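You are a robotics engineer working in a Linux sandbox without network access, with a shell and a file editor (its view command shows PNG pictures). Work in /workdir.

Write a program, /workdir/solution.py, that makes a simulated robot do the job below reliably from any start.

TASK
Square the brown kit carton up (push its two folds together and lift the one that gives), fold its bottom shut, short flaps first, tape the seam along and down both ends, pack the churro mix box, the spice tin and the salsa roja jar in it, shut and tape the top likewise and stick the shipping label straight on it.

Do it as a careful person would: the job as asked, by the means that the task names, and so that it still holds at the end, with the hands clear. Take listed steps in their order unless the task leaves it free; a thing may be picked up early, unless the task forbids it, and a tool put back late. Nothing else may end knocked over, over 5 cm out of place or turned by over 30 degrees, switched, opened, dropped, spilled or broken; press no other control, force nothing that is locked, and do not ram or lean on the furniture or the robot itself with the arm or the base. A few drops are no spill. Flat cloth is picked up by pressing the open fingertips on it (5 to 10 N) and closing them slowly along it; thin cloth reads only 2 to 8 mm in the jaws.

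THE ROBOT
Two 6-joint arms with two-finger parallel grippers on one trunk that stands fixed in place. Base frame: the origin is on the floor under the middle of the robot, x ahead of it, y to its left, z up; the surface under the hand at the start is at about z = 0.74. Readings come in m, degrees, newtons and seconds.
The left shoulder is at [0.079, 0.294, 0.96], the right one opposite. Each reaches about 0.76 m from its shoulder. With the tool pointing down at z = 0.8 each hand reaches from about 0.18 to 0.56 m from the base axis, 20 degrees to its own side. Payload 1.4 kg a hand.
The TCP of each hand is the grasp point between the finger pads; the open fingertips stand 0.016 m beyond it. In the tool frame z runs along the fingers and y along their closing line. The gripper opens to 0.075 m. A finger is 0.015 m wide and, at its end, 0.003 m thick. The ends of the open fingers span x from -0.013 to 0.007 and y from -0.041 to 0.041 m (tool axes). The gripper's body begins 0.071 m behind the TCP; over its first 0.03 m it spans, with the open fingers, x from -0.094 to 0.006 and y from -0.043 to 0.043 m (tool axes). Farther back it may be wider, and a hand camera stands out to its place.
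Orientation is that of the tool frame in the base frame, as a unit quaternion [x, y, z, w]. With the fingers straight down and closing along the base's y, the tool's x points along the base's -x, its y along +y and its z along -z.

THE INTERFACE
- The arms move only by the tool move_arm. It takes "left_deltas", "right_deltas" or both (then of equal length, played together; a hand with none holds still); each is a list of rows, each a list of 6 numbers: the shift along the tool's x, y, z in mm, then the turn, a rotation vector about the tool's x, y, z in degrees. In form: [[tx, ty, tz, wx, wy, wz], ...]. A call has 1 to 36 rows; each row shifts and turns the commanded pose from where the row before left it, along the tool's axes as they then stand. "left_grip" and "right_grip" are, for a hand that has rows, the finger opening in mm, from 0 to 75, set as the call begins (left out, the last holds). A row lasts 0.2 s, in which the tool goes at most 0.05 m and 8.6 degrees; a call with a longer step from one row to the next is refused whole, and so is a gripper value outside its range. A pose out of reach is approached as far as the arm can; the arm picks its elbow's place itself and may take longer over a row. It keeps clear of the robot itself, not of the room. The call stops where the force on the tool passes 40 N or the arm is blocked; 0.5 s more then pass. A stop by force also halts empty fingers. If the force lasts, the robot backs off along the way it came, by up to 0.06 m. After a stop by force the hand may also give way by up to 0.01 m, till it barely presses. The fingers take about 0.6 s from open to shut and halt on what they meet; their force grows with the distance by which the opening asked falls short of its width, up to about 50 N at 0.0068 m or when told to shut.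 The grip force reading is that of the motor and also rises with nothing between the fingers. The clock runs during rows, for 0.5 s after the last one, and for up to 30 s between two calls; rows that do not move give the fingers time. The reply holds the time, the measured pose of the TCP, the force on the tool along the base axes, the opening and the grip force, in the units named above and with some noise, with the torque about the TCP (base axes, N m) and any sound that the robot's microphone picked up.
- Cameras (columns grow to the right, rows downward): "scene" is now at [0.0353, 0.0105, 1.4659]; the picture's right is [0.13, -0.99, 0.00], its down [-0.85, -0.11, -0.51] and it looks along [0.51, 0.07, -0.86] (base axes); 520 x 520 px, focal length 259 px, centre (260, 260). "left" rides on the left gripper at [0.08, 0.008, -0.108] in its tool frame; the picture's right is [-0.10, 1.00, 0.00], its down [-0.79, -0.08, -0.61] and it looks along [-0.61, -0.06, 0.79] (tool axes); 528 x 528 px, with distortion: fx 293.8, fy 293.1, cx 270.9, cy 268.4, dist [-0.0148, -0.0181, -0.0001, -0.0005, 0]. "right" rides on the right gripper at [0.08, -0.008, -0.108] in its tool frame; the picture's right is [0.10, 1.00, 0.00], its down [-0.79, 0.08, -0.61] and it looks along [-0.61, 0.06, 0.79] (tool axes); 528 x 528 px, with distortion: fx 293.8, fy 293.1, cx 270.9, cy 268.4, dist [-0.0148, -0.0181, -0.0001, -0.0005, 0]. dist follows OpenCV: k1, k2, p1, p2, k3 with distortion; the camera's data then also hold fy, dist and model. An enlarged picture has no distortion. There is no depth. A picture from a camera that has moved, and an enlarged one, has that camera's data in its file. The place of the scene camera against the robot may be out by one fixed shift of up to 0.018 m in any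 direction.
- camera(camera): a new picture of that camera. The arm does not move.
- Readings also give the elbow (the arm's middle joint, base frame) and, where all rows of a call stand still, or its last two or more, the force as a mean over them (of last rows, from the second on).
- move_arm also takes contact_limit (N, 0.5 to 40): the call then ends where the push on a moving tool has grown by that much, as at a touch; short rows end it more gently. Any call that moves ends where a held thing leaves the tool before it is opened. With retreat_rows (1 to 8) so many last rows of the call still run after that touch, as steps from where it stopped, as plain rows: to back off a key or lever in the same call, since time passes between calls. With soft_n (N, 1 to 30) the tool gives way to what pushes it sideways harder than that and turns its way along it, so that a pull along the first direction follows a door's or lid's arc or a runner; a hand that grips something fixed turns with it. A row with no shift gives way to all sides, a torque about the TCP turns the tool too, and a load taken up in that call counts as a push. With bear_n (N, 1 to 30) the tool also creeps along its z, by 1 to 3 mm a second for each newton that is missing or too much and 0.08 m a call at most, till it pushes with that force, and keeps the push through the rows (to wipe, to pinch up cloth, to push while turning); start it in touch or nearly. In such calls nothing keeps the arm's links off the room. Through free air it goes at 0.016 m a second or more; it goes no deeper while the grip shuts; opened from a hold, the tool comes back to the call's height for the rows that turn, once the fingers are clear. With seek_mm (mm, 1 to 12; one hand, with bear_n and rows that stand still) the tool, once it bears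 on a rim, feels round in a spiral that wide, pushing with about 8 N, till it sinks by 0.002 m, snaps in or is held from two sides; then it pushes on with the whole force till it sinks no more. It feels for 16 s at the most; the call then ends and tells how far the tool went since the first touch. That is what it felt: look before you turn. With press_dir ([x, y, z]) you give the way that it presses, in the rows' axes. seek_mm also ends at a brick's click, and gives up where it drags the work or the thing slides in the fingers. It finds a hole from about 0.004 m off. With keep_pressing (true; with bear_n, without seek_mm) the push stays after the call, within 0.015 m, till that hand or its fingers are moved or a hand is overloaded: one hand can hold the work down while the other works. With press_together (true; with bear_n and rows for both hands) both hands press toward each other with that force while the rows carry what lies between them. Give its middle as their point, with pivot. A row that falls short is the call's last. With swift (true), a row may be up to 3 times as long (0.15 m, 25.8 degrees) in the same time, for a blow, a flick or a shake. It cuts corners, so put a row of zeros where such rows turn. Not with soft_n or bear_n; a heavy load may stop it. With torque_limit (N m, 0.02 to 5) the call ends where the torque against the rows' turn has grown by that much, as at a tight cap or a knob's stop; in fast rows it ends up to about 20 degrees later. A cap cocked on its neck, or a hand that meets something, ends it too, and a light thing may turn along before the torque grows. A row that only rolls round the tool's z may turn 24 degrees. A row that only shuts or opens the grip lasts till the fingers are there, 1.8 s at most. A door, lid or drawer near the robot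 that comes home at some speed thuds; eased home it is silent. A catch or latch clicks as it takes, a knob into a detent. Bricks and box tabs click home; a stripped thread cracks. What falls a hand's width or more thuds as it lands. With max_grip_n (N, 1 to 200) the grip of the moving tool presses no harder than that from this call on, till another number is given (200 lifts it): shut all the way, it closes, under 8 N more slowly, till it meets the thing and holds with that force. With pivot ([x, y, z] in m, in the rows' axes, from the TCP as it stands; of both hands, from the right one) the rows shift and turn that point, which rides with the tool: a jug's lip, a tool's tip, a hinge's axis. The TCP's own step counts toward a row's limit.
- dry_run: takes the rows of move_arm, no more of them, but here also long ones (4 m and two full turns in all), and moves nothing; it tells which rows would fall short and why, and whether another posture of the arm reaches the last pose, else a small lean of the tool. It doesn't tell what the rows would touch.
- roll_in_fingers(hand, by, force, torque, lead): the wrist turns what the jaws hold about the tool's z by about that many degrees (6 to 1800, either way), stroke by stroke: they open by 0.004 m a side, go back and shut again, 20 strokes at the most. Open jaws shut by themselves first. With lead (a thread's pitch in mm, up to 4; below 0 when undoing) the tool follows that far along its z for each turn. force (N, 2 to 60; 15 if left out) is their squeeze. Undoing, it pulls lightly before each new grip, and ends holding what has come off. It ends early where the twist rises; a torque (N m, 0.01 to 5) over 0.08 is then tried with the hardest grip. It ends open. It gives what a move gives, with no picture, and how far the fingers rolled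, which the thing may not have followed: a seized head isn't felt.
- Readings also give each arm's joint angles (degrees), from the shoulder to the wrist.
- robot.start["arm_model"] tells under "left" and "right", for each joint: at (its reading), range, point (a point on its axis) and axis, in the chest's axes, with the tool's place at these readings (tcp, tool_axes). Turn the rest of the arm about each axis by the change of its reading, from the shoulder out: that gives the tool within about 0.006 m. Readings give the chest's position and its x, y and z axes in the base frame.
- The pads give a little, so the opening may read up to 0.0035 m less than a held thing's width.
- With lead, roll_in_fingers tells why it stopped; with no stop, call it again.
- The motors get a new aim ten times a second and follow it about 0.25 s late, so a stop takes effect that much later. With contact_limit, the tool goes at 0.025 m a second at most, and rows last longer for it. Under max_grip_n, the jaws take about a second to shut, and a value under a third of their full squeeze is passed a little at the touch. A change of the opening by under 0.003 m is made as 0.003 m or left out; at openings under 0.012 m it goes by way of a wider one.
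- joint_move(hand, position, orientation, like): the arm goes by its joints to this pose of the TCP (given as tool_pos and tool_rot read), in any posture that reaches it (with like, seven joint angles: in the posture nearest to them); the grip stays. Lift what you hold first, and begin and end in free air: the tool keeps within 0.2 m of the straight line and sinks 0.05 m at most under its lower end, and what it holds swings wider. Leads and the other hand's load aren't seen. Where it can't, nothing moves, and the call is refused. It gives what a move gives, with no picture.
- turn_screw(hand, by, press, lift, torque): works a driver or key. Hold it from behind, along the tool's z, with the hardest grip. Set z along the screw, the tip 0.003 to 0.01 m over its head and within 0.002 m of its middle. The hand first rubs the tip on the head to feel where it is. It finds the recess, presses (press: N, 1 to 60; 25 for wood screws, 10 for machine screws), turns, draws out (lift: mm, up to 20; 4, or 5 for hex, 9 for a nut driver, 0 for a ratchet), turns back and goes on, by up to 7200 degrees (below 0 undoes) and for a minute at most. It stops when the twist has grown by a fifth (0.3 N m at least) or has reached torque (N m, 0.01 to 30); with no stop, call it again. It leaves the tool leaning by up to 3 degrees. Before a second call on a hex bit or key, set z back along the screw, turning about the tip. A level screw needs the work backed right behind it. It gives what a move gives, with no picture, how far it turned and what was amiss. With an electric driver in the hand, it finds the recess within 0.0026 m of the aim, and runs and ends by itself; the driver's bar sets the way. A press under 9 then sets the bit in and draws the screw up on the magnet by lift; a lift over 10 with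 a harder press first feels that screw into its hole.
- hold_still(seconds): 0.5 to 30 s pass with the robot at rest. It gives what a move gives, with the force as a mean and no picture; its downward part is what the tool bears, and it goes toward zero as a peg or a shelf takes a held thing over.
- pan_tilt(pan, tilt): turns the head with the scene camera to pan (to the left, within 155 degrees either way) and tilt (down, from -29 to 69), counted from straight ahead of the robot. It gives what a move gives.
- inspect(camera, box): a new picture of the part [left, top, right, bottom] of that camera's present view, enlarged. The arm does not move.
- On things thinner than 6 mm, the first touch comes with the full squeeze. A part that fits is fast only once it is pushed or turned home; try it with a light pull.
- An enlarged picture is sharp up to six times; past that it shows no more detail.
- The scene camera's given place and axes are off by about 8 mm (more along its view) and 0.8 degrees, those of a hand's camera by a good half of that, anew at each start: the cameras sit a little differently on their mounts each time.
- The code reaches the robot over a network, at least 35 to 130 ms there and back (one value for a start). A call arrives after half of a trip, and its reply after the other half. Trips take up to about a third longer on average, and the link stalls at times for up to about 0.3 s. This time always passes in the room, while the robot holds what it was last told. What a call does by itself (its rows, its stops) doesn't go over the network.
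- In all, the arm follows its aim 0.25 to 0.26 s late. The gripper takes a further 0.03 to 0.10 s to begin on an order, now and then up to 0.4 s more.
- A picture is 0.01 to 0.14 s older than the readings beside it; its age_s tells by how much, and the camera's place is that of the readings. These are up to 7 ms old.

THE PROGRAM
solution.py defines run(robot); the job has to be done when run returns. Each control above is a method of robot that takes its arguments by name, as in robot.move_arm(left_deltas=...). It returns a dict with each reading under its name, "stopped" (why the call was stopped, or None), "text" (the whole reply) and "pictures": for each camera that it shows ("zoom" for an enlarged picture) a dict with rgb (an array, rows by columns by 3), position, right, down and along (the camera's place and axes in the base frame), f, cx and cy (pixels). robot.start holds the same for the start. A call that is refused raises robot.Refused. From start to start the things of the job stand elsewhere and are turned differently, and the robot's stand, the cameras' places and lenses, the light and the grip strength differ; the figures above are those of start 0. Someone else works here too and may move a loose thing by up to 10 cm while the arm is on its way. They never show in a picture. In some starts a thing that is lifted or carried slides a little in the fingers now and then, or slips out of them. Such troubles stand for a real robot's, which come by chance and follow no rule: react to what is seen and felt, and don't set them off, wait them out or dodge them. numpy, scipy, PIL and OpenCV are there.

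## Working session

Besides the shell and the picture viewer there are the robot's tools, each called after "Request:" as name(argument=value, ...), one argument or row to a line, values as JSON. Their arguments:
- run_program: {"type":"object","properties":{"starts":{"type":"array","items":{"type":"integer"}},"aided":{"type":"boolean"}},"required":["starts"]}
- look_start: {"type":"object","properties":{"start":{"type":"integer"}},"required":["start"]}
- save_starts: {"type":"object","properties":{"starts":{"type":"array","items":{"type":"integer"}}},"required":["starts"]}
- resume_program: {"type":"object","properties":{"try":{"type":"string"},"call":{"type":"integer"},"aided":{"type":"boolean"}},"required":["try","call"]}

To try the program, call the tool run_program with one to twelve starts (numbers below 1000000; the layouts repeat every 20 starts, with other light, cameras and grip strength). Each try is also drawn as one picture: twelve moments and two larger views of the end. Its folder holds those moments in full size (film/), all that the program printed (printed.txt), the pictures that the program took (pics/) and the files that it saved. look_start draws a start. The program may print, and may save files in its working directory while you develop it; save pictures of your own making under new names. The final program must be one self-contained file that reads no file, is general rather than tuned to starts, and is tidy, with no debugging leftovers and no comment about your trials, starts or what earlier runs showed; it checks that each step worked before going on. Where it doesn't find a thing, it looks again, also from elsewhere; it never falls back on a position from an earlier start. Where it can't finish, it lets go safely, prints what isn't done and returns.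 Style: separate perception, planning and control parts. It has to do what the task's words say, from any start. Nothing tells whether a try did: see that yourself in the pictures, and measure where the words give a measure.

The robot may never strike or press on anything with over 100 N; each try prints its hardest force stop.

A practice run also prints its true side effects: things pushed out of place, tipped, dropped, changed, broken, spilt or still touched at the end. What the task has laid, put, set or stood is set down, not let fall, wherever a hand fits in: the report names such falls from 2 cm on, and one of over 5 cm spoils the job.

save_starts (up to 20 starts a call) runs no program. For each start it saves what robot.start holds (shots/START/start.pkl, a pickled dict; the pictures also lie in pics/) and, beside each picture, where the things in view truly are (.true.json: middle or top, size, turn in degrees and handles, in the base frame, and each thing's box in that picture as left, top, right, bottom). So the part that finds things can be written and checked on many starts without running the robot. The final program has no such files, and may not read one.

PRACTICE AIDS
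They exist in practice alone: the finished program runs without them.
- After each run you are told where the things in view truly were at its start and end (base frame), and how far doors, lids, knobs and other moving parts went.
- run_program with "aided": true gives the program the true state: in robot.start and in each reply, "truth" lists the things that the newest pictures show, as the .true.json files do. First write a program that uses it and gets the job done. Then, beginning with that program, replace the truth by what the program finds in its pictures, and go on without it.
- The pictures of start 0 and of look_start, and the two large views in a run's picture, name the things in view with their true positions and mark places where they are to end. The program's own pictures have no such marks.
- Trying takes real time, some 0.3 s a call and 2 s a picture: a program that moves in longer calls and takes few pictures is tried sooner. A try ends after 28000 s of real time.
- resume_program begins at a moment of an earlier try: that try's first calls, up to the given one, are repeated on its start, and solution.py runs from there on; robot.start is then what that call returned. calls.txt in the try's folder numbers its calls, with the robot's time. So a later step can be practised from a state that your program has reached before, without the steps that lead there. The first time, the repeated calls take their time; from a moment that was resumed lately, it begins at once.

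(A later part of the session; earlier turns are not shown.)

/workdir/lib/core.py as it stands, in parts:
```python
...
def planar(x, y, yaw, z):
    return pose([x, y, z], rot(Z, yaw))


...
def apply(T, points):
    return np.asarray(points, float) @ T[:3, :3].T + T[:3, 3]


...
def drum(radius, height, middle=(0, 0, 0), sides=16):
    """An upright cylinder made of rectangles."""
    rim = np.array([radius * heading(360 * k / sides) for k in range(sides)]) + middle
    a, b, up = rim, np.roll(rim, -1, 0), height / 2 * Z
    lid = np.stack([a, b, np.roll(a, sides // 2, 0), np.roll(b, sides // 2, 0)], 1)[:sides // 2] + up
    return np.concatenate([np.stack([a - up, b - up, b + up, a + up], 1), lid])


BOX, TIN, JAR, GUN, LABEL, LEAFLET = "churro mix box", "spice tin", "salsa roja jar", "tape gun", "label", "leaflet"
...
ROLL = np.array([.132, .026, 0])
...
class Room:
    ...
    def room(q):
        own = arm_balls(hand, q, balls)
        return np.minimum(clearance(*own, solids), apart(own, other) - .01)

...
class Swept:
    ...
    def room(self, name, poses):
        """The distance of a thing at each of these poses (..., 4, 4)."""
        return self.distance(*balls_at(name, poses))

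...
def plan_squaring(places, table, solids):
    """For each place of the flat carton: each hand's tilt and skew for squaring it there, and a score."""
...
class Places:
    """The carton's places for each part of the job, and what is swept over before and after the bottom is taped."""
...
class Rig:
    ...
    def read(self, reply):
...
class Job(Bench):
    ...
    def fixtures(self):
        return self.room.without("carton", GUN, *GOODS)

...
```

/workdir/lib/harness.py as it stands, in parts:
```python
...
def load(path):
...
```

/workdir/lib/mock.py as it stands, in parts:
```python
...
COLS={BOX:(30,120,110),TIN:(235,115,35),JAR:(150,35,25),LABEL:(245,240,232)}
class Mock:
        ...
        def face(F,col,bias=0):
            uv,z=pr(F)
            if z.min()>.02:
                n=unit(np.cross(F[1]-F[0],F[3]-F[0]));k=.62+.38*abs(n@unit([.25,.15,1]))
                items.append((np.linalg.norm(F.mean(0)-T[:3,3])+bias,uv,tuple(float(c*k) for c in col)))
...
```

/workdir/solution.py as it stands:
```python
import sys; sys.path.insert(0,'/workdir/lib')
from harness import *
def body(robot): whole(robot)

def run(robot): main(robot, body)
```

```bash
cd /workdir; cat lib/mock.py | head -120
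```

```text
"""kinematic stand-in for dry runs; the carton is drawn where the program believes it to be"""
from core import *
import pickle,time,copy
LAY=pickle.load(open('/workdir/dev/layouts.pkl','rb'))
COLS={BOX:(30,120,110),TIN:(235,115,35),JAR:(150,35,25),LABEL:(245,240,232)}
class Mock:
    class Refused(Exception): pass
    def __init__(s,lay):
        s.l=lay;st=lay['start'];s.t=0;s.cpu=time.process_time();s.job=None;s.pics=0;s.frames=[];s.worst=[]
        s.T={h:pose(st[h+'_tool_pos'],Rotation.from_quat(st[h+'_tool_rot']).as_matrix()) for h in HANDS};s.w={h:OPEN for h in HANDS}
        s.th={n:resting(n,*p) for n,p in lay['things'].items()};s.held={h:None for h in HANDS}
        s.cam=pose([.035,.01,1.466],frame(heading(-15)*cos(57)-Z*sin(57),heading(-105)));s.compute=0
        s.start=dict(s.reply(),pictures={'scene':s.shot(s.cam,259)});s.start['head pan, tilt']=[0,0]
    def tick(s):
        d=time.process_time()-s.cpu;s.t+=d+.1;s.compute+=d
    def reply(s):
        r=dict(stopped=None,clock=s.t,text='heard: rip')
        for h in HANDS:
            q=inverse(h,s.T[h])[0];q=np.clip(q,*LIMITS.T)
            if s.job and hasattr(s.job,'rig') and s.job.rig.aims[h].force.any(): q=inverse(h,s.job.rig.aims[h].T)[0]-s.job.rig.calibration.offsets[h]
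            elif hasattr(s,'held') and s.held[h]: q=inverse(h,s.real(h))[0]
            T=forward(h,q)
            r[h+'_tool_pos']=T[:3,3];r[h+'_tool_rot']=Rotation.from_matrix(T[:3,:3]).as_quat();r[h+'_joint angles']=np.insert(q,2,0);r[h+'_gripper_width']=s.w[h];r[h+'_contact_force']=[0,0,0];r[h+'_moment']=[0,0,0];r[h+'_grasp_force']=0
        s.cpu=time.process_time();return r
    def real(s,h):
        q=np.clip(inverse(h,s.T[h])[0],*LIMITS.T)
        if s.held[h] and s.job.rig.loads[h]: q=q-give(h,q,apply(s.held[h][1],ROLL*(s.held[h][0]==GUN)),WEIGHTS[s.held[h][0]]*Z)
        return forward(h,q)
    def move_arm(s,**k):
        s.tick();n=0;f=3 if k.get('swift') else 1
        for h in HANDS:
            rows=k.get(h+'_deltas')
            if h+'_grip' in k:
                assert rows and 0<=k[h+'_grip']<=75;w=k[h+'_grip']/1000
                if s.held[h] and w>s.w[h]:
                    nme=s.held[h][0];s.th[nme]=resting(nme,*place_of(s.real(h)@s.held[h][1]));s.held[h]=None
                if not s.held[h]:
                    s.w[h]=.003 if w<.002 and k.get('max_grip_n')==200 else w
                    for nme,T in s.th.items():
                        if w<.001 and np.linalg.norm(T[:3,3]-s.T[h][:3,3])<(.07 if nme==LABEL else .06 if nme==GUN else .045): s.held[h]=(nme,inv(s.T[h])@T);s.w[h]=0 if nme==LABEL else gripped_width(nme)
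            if rows is None: continue
            assert 1<=len(rows)<=36 and n in (0,len(rows));n=len(rows)
            for r in np.array(rows):
                if np.linalg.norm(r[:3])>50*f or np.linalg.norm(r[3:])>8.6*f: raise s.Refused(f'row too long {r}')
                s.T[h]=s.T[h]@pose(r[:3]/1000,turn(r[3:]))
                m=inverse(h,s.T[h])[1]
                if m<-.5: s.worst.append((round(s.t),h,round(float(m))))
            if s.held[h]: s.th[s.held[h][0]]=s.real(h)@s.held[h][1]
        s.t+=.5+.2*n;return s.reply()
    def joint_move(s,hand,position,orientation,like): s.tick();s.t+=1;s.T[hand]=pose(position,Rotation.from_quat(orientation).as_matrix());return s.reply()
    def dry_run(s,**k): print('dry_run at',round(s.t),s.job and [f.name for f in __import__('traceback').extract_stack()][-5:-3]);return dict(text='every row is in reach')
    def hold_still(s,seconds): s.tick();assert .5<=seconds<=30;s.t+=seconds;return s.reply()
    def pan_tilt(s,**k): s.tick();s.t+=1;return s.reply()
    def camera(s,camera):
        s.tick();T=s.cam if camera=='scene' else s.T[camera]@pose(EYE,frame([-.61,0,.79],Y))
        r=dict(pictures={camera:s.shot(T,259 if camera=='scene' else 293)});s.cpu=time.process_time();return r
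    def inspect(s,camera,box):
        s.tick();assert camera=='scene';l,t,r,b=box;assert 0<=l<r<=520 and 0<=t<b<=520,box
        d=s.cam[:3,:3]@[((l+r)/2-260)/259,((t+b)/2-260)/259,1];f=259*520/max(r-l,b-t)*np.linalg.norm(d)**1.5
        r=dict(pictures={'zoom':s.shot(pose(s.cam[:3,3],frame(d,s.cam[:3,0])),f)});s.cpu=time.process_time();return r
    def shot(s,T,f):
        s.pics+=1;im=np.full((520,520,3),90,np.uint8);items=[]
        def pr(P): p=(np.asarray(P,float)-T[:3,3])@T[:3,:3];return p[...,:2]/np.maximum(p[...,2:],.02)*f+259.5,p[...,2]
        def face(F,col,bias=0):
            uv,z=pr(F)
            if z.min()>.02:
                n=unit(np.cross(F[1]-F[0],F[3]-F[0]));k=.62+.38*abs(n@unit([.25,.15,1]))
                items.append((np.linalg.norm(F.mean(0)-T[:3,3])+bias,uv,tuple(float(c*k) for c in col)))
        fr,a,b=s.l['table']
        for x in np.arange(0,.7,.1):
            for y in np.linspace(b,a,13)[:-1]:
                w=(a-b)/12;face(np.array([(fr+x,y,TABLE),(fr+x+.102,y,TABLE),(fr+x+.102,y+w+.002,TABLE),(fr+x,y+w+.002,TABLE)]),(135,95,63),9)
        P=planar(*s.l['leaflet'],TABLE)@pose([0,0,0],rot(X,-25));face(apply(P,[(-.2,0,0),(.2,0,0),(.2,0,.3),(-.2,0,.3)]),(255,250,240),5)
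        F=s.job.belief() if s.job and hasattr(s.job,'belief') and s.job.belief() is not None else flat_carton_faces(s.l['carton'])
        if s.job and hasattr(s.job,'rig') and s.job.carton: F=apply(s.cam@inv(s.cam@s.job.rig.calibration.errors['scene']),F)
        for c in F: face(c,(185,148,98))
        for c in apply(resting(LABEL,*s.l['things'][LABEL]),block(FEEDER_SIZE,FEEDER_MIDDLE)): face(c,(55,58,66),.05)
        for n,P in s.th.items():
            for k,c in enumerate(apply(P,SHAPES[n][0])): face(c,COLS.get(n) or ((190,55,45) if k<6 else (175,100,35)),-.05*(n==LABEL))
        for h in HANDS:
            m,r=arm_balls(h,inverse(h,s.T[h])[0],hand_balls(s.w[h]));uv,z=pr(m)
            for c,d,q in zip(uv,z,r):
                if d>q+.01: items.append((d,(c,q*f/d),(35,35,35)))
        for d,g,col in sorted(items,key=lambda i:-i[0]):
            if isinstance(g,tuple): cv2.circle(im,tuple(int(v) for v in np.clip(g[0],-9e3,9e3)),int(g[1]),col,-1,cv2.LINE_AA)
            else: cv2.fillConvexPoly(im,(g*16).astype(np.int32),col,cv2.LINE_AA,4)
        s.frames.append(im)
        return dict(rgb=im,position=T[:3,3],right=T[:3,0],down=T[:3,1],along=T[:3,2],f=f,cx=260,cy=260)
```

```bash
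cd /workdir; python - <<'E'
s=open('lib/mock.py').read()
s=s.replace("""face(c,COLS.get(n) or ((190,55,45) if k<6 else (175,100,35)),-.05*(n==LABEL))""","""face(c,COLS.get(n) or (190,55,45),-.05*(n==LABEL or n==GUN and k>5))
            if n==GUN:
                for c in apply(P,drum(.055,.046,ROLL)): face(c,(175,100,35))""")
open('lib/mock.py','w').write(s)
E
N=6 ./dd 0 5 8 10; grep -c dry_run /tmp/d0.txt; grep dry_run /tmp/d0.txt | cut -d' ' -f4- | sort | uniq -c
```

```text
== 0
[390 674s]  confirm label False [579 175 -97] None
== time 726 cpu 136 pics 77 beyond []
== 5
[427 699s]  confirm label False [702 5 -63] None
== time 751 cpu 116 pics 85 beyond []
== 8
[77 157s] FAIL whole/square_up the flat carton does not come to its place
[100 200s] FAIL whole/square_up the flat carton does not come to its place
[122 242s] FAIL whole/square_up the flat carton does not come to its place
[144 284s] FAIL whole/square_up the flat carton does not come to its place
  File "/workdir/lib/core.py", line 3109, in attempt
== 10
[76 168s]  confirm tape  False [558 -544 -15] None
[80 170s]  confirm tape  found [197 -502 -54] None
[403 657s]  confirm label False [500 184 -124] None
== time 709 cpu 111 pics 81 beyond []
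8
      4 ['glide', 'stroke']
      1 ['overbend_short_flaps', 'stroke']
      1 ['shut_long_flaps', 'stroke']
      2 ['tape', 'stroke']
```

```bash
cd /workdir; head -30 /tmp/d8.txt | cut -c1-140; sed -n 8,22p /tmp/d10.txt | cut -c1-140; cat dry.py; cat dev/m9.py
```

```text
== 8
[21 19s]  confirm churr True [458 -70 -164] None
[21 19s]  confirm spice True [475 71 -80] None
[21 19s]  confirm salsa True [317 -52 -90] None
[21 19s]  confirm tape  True [371 -627 0] None
[21 19s]  confirm label True [589 -49 -89] None
[21 19s] DONE 0 finding the things
[24 75s]  confirm spice True [480 71 -79] None
[33 84s]  confirm spice True [478 205 -91] None
[35 88s]  confirm salsa True [320 -52 -85] None
[44 99s]  confirm salsa True [316 226 10] None
[46 102s]  confirm churr True [458 -71 -163] None
[55 114s]  confirm churr True [580 224 179] None
[58 118s]  see slide_flat/expect_carton 0.47 lying [507 -249 -91] c2 [0 0 0 0] err False c0 [- - - -]
[61 127s]  see square_up/slide_flat 0.72 lying [429 -199 -102] c2 [0 0 0 0] err False c0 [- - - -]
[64 131s]  see slide_flat/expect_carton 0.71 lying [429 -199 -102] c2 [0 0 0 0] err False c0 [- - - -]
[67 137s]  see square_up/slide_flat 0.72 lying [429 -199 -102] c2 [0 0 0 0] err False c0 [- - - -]
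[69 141s]  see slide_flat/expect_carton 0.71 lying [429 -199 -102] c2 [0 0 0 0] err False c0 [- - - -]
[72 147s]  see square_up/slide_flat 0.72 lying [429 -199 -102] c2 [0 0 0 0] err False c0 [- - - -]
[74 151s]  see slide_flat/expect_carton 0.71 lying [429 -199 -102] c2 [0 0 0 0] err False c0 [- - - -]
[77 157s]  see square_up/slide_flat 0.72 lying [429 -199 -102] c2 [0 0 0 0] err False c0 [- - - -]
[77 157s] FAIL whole/square_up the flat carton does not come to its place
[80 159s]  see whole/recover 0.72 lying [429 -199 -102] c2 [0 0 0 0] err False c0 [- - - -]
[82 164s]  see slide_flat/expect_carton 0.72 lying [428 -198 -103] c2 [0 0 0 0] err False c0 [- - - -]
[85 170s]  see square_up/slide_flat 0.72 lying [429 -199 -102] c2 [0 0 0 0] err False c0 [- - - -]
[87 174s]  see slide_flat/expect_carton 0.71 lying [429 -199 -102] c2 [0 0 0 0] err False c0 [- - - -]
[90 180s]  see square_up/slide_flat 0.72 lying [429 -199 -102] c2 [0 0 0 0] err False c0 [- - - -]
[92 184s]  see slide_flat/expect_carton 0.71 lying [429 -199 -102] c2 [0 0 0 0] err False c0 [- - - -]
[95 190s]  see square_up/slide_flat 0.72 lying [429 -199 -102] c2 [0 0 0 0] err False c0 [- - - -]
[97 194s]  see slide_flat/expect_carton 0.71 lying [429 -199 -102] c2 [0 0 0 0] err False c0 [- - - -]
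[24 75s]  confirm churr True [382 128 -108] None
[33 86s]  confirm churr True [400 375 -90] None
[36 91s]  confirm tape  True [354 -470 -13] None
[45 101s]  confirm tape  True [558 -544 -15] None
[48 107s]  see slide_flat/expect_carton 0.56 lying [317 -99 -77] c2 [0 0 0 0] err False c0 [- - - -]
[51 116s]  see square_up/slide_flat 0.73 lying [459 -230 -102] c2 [0 0 0 0] err False c0 [- - - -]
[54 120s]  see break_open/expect_carton 0.69 lying [459 -229 -102] c2 [0 0 0 0] err False c0 [- - - -]
[62 140s]  see square_up/square 0.76 lying [462 -216 -102] c90 [0 0 0 0] err False c0 [- - - -]
[62 140s] DONE 1 squaring the carton
[66 152s]  see lead/expect_carton 0.83 lying [462 -216 -102] c89 [0 0 0 0] err False c0 [- - - -]
[72 161s]  see roll_up/lead 0.58 on its op [369 -50 -68] c90 [0 0 0 0] err False c0 [- - - -]
[72 161s] DONE 2 standing it bottom up
[76 168s]  confirm tape  False [558 -544 -15] None
[80 170s]  confirm tape  found [197 -502 -54] None
[82 172s]  confirm tape  True [200 -500 -55] None
import os;os.environ['OMP_NUM_THREADS']=os.environ['OPENBLAS_NUM_THREADS']='1'
import sys;sys.path.insert(0,'/workdir/lib');sys.path.insert(0,'/workdir')
import harness as H,traceback,cv2
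cv2.setNumThreads(1)
from mock import *
import solution
H.DRY=True
for s in map(int,sys.argv[1:]):
    d=f'/tmp/dry/start{s}';os.system(f'rm -rf {d}');os.makedirs(d);os.chdir(d)
    m=Mock(LAY[s]);H.SPY=H.Spy(m);print('==',s)
    try: solution.body(H.SPY)
    except Exception: traceback.print_exc(limit=-3,file=sys.stdout)
    print('== time',round(m.t),'cpu',round(m.compute),'pics',m.pics,'beyond',m.worst[:6],flush=True)
import sys;sys.path.insert(0,'lib')
from core import *
import time
np.set_printoptions(precision=2,suppress=True,linewidth=200)
S=Room().without()
for stance in (ON_FLAPS,ON_BOTTOM):
  for place in [(.425,-.165,-82),(.44,-.15,-85),(.41,-.18,-78),(.40,-.17,-88),(.425,-.135,-82),(.425,-.1,-82),(.47,-.165,-82),(.47,-.13,-90)]:
    c=Carton(place,stance,short=90,long=90);t=time.time()
    T,s=plan_taping(c,S)
    if T is None: print(place,'none');continue
    L=inv(c.lid)@T;q=inverse(RIGHT,on_seam(c,TAIL,LAST_WALL)[0]@TAPING_GRASP)[0];y=straining(RIGHT,q,apply(inv(TAPING_GRASP),ROLLER),7.5*c.lid[:3,0])[0]
    qL,sh=strained(LEFT,T,-15*Z)
    ms=[inverse(RIGHT,on_seam(c,a,e)[0]@TAPING_GRASP)[1] for a,e in ((-TAIL,112),(-.1,100),(-.02,92),(.02,68),(.06,40),(.095,2),(TAIL,2),(TAIL+.015,65))]
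    print(stance[7:11],place,'%.2f'%s,apply(L,fingertip())[:2],'z',L[:3,2],'x',L[:3,0],'%.2f'%sh,'virt %.0f'%(1e3*apart(arm_balls(LEFT,qL,hand_balls(0)),arm_balls(RIGHT,q+y,hand_balls(.021)))),np.round(ms))
```

```bash
cd /workdir; cat > /tmp/f3.py <<'E'
import sys; sys.path.insert(0,'/workdir/lib')
from harness import *
job=pickle.load(open('/tmp/dry/start8/ck_0.pkl','rb'))[0]
P=Places(job.carton,job.table,job.fixtures(),job.room.solids[GUN]);print(job.table,P.squaring,P.squaring_score,P.taping,P.turning,P.packing)
for pl in (P.squaring,(.429,-.199,-102),(.432,-.2,-102),(.43,-.2,-101),(.43,-.2,-103)):
    print(pl,list(plan_squaring([pl],job.table,job.fixtures())),list(plan_squaring([pl],job.table,job.fixtures()+job.room.solids[GUN])), apply(planar(*pl,0), [[-.14, 0, 0], [.29, 0, 0]])[:, 0])
E
python /tmp/f3.py
```

```text
(np.float64(0.2600000000000001), np.float64(0.265000000000001), np.float64(-0.975)) [   0.43   -0.2  -102.  ] 1.1381020858048077 [  0.445  -0.14  -88.   ] [  0.445  -0.14  -88.   ] [  0.37   -0.035 -90.   ]
[   0.43   -0.2  -102.  ] [({'left': (20, 15), 'right': (0, -12)}, np.float64(1.4402897269855668))] [({'left': (20, 15), 'right': (0, -12)}, np.float64(1.1381020858048077))] [0.459 0.37 ]
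(0.429, -0.199, -102) [(None, -9)] [(None, -9)] [0.458 0.369]
(0.432, -0.2, -102) [(None, -9)] [(None, -9)] [0.461 0.372]
(0.43, -0.2, -101) [(None, -9)] [(None, -9)] [0.457 0.375]
(0.43, -0.2, -103) [({'left': (20, 15), 'right': (0, -12)}, np.float64(1.335440591456545))] [({'left': (20, 15), 'right': (0, -12)}, np.float64(1.152774965552568))] [0.461 0.365]
```

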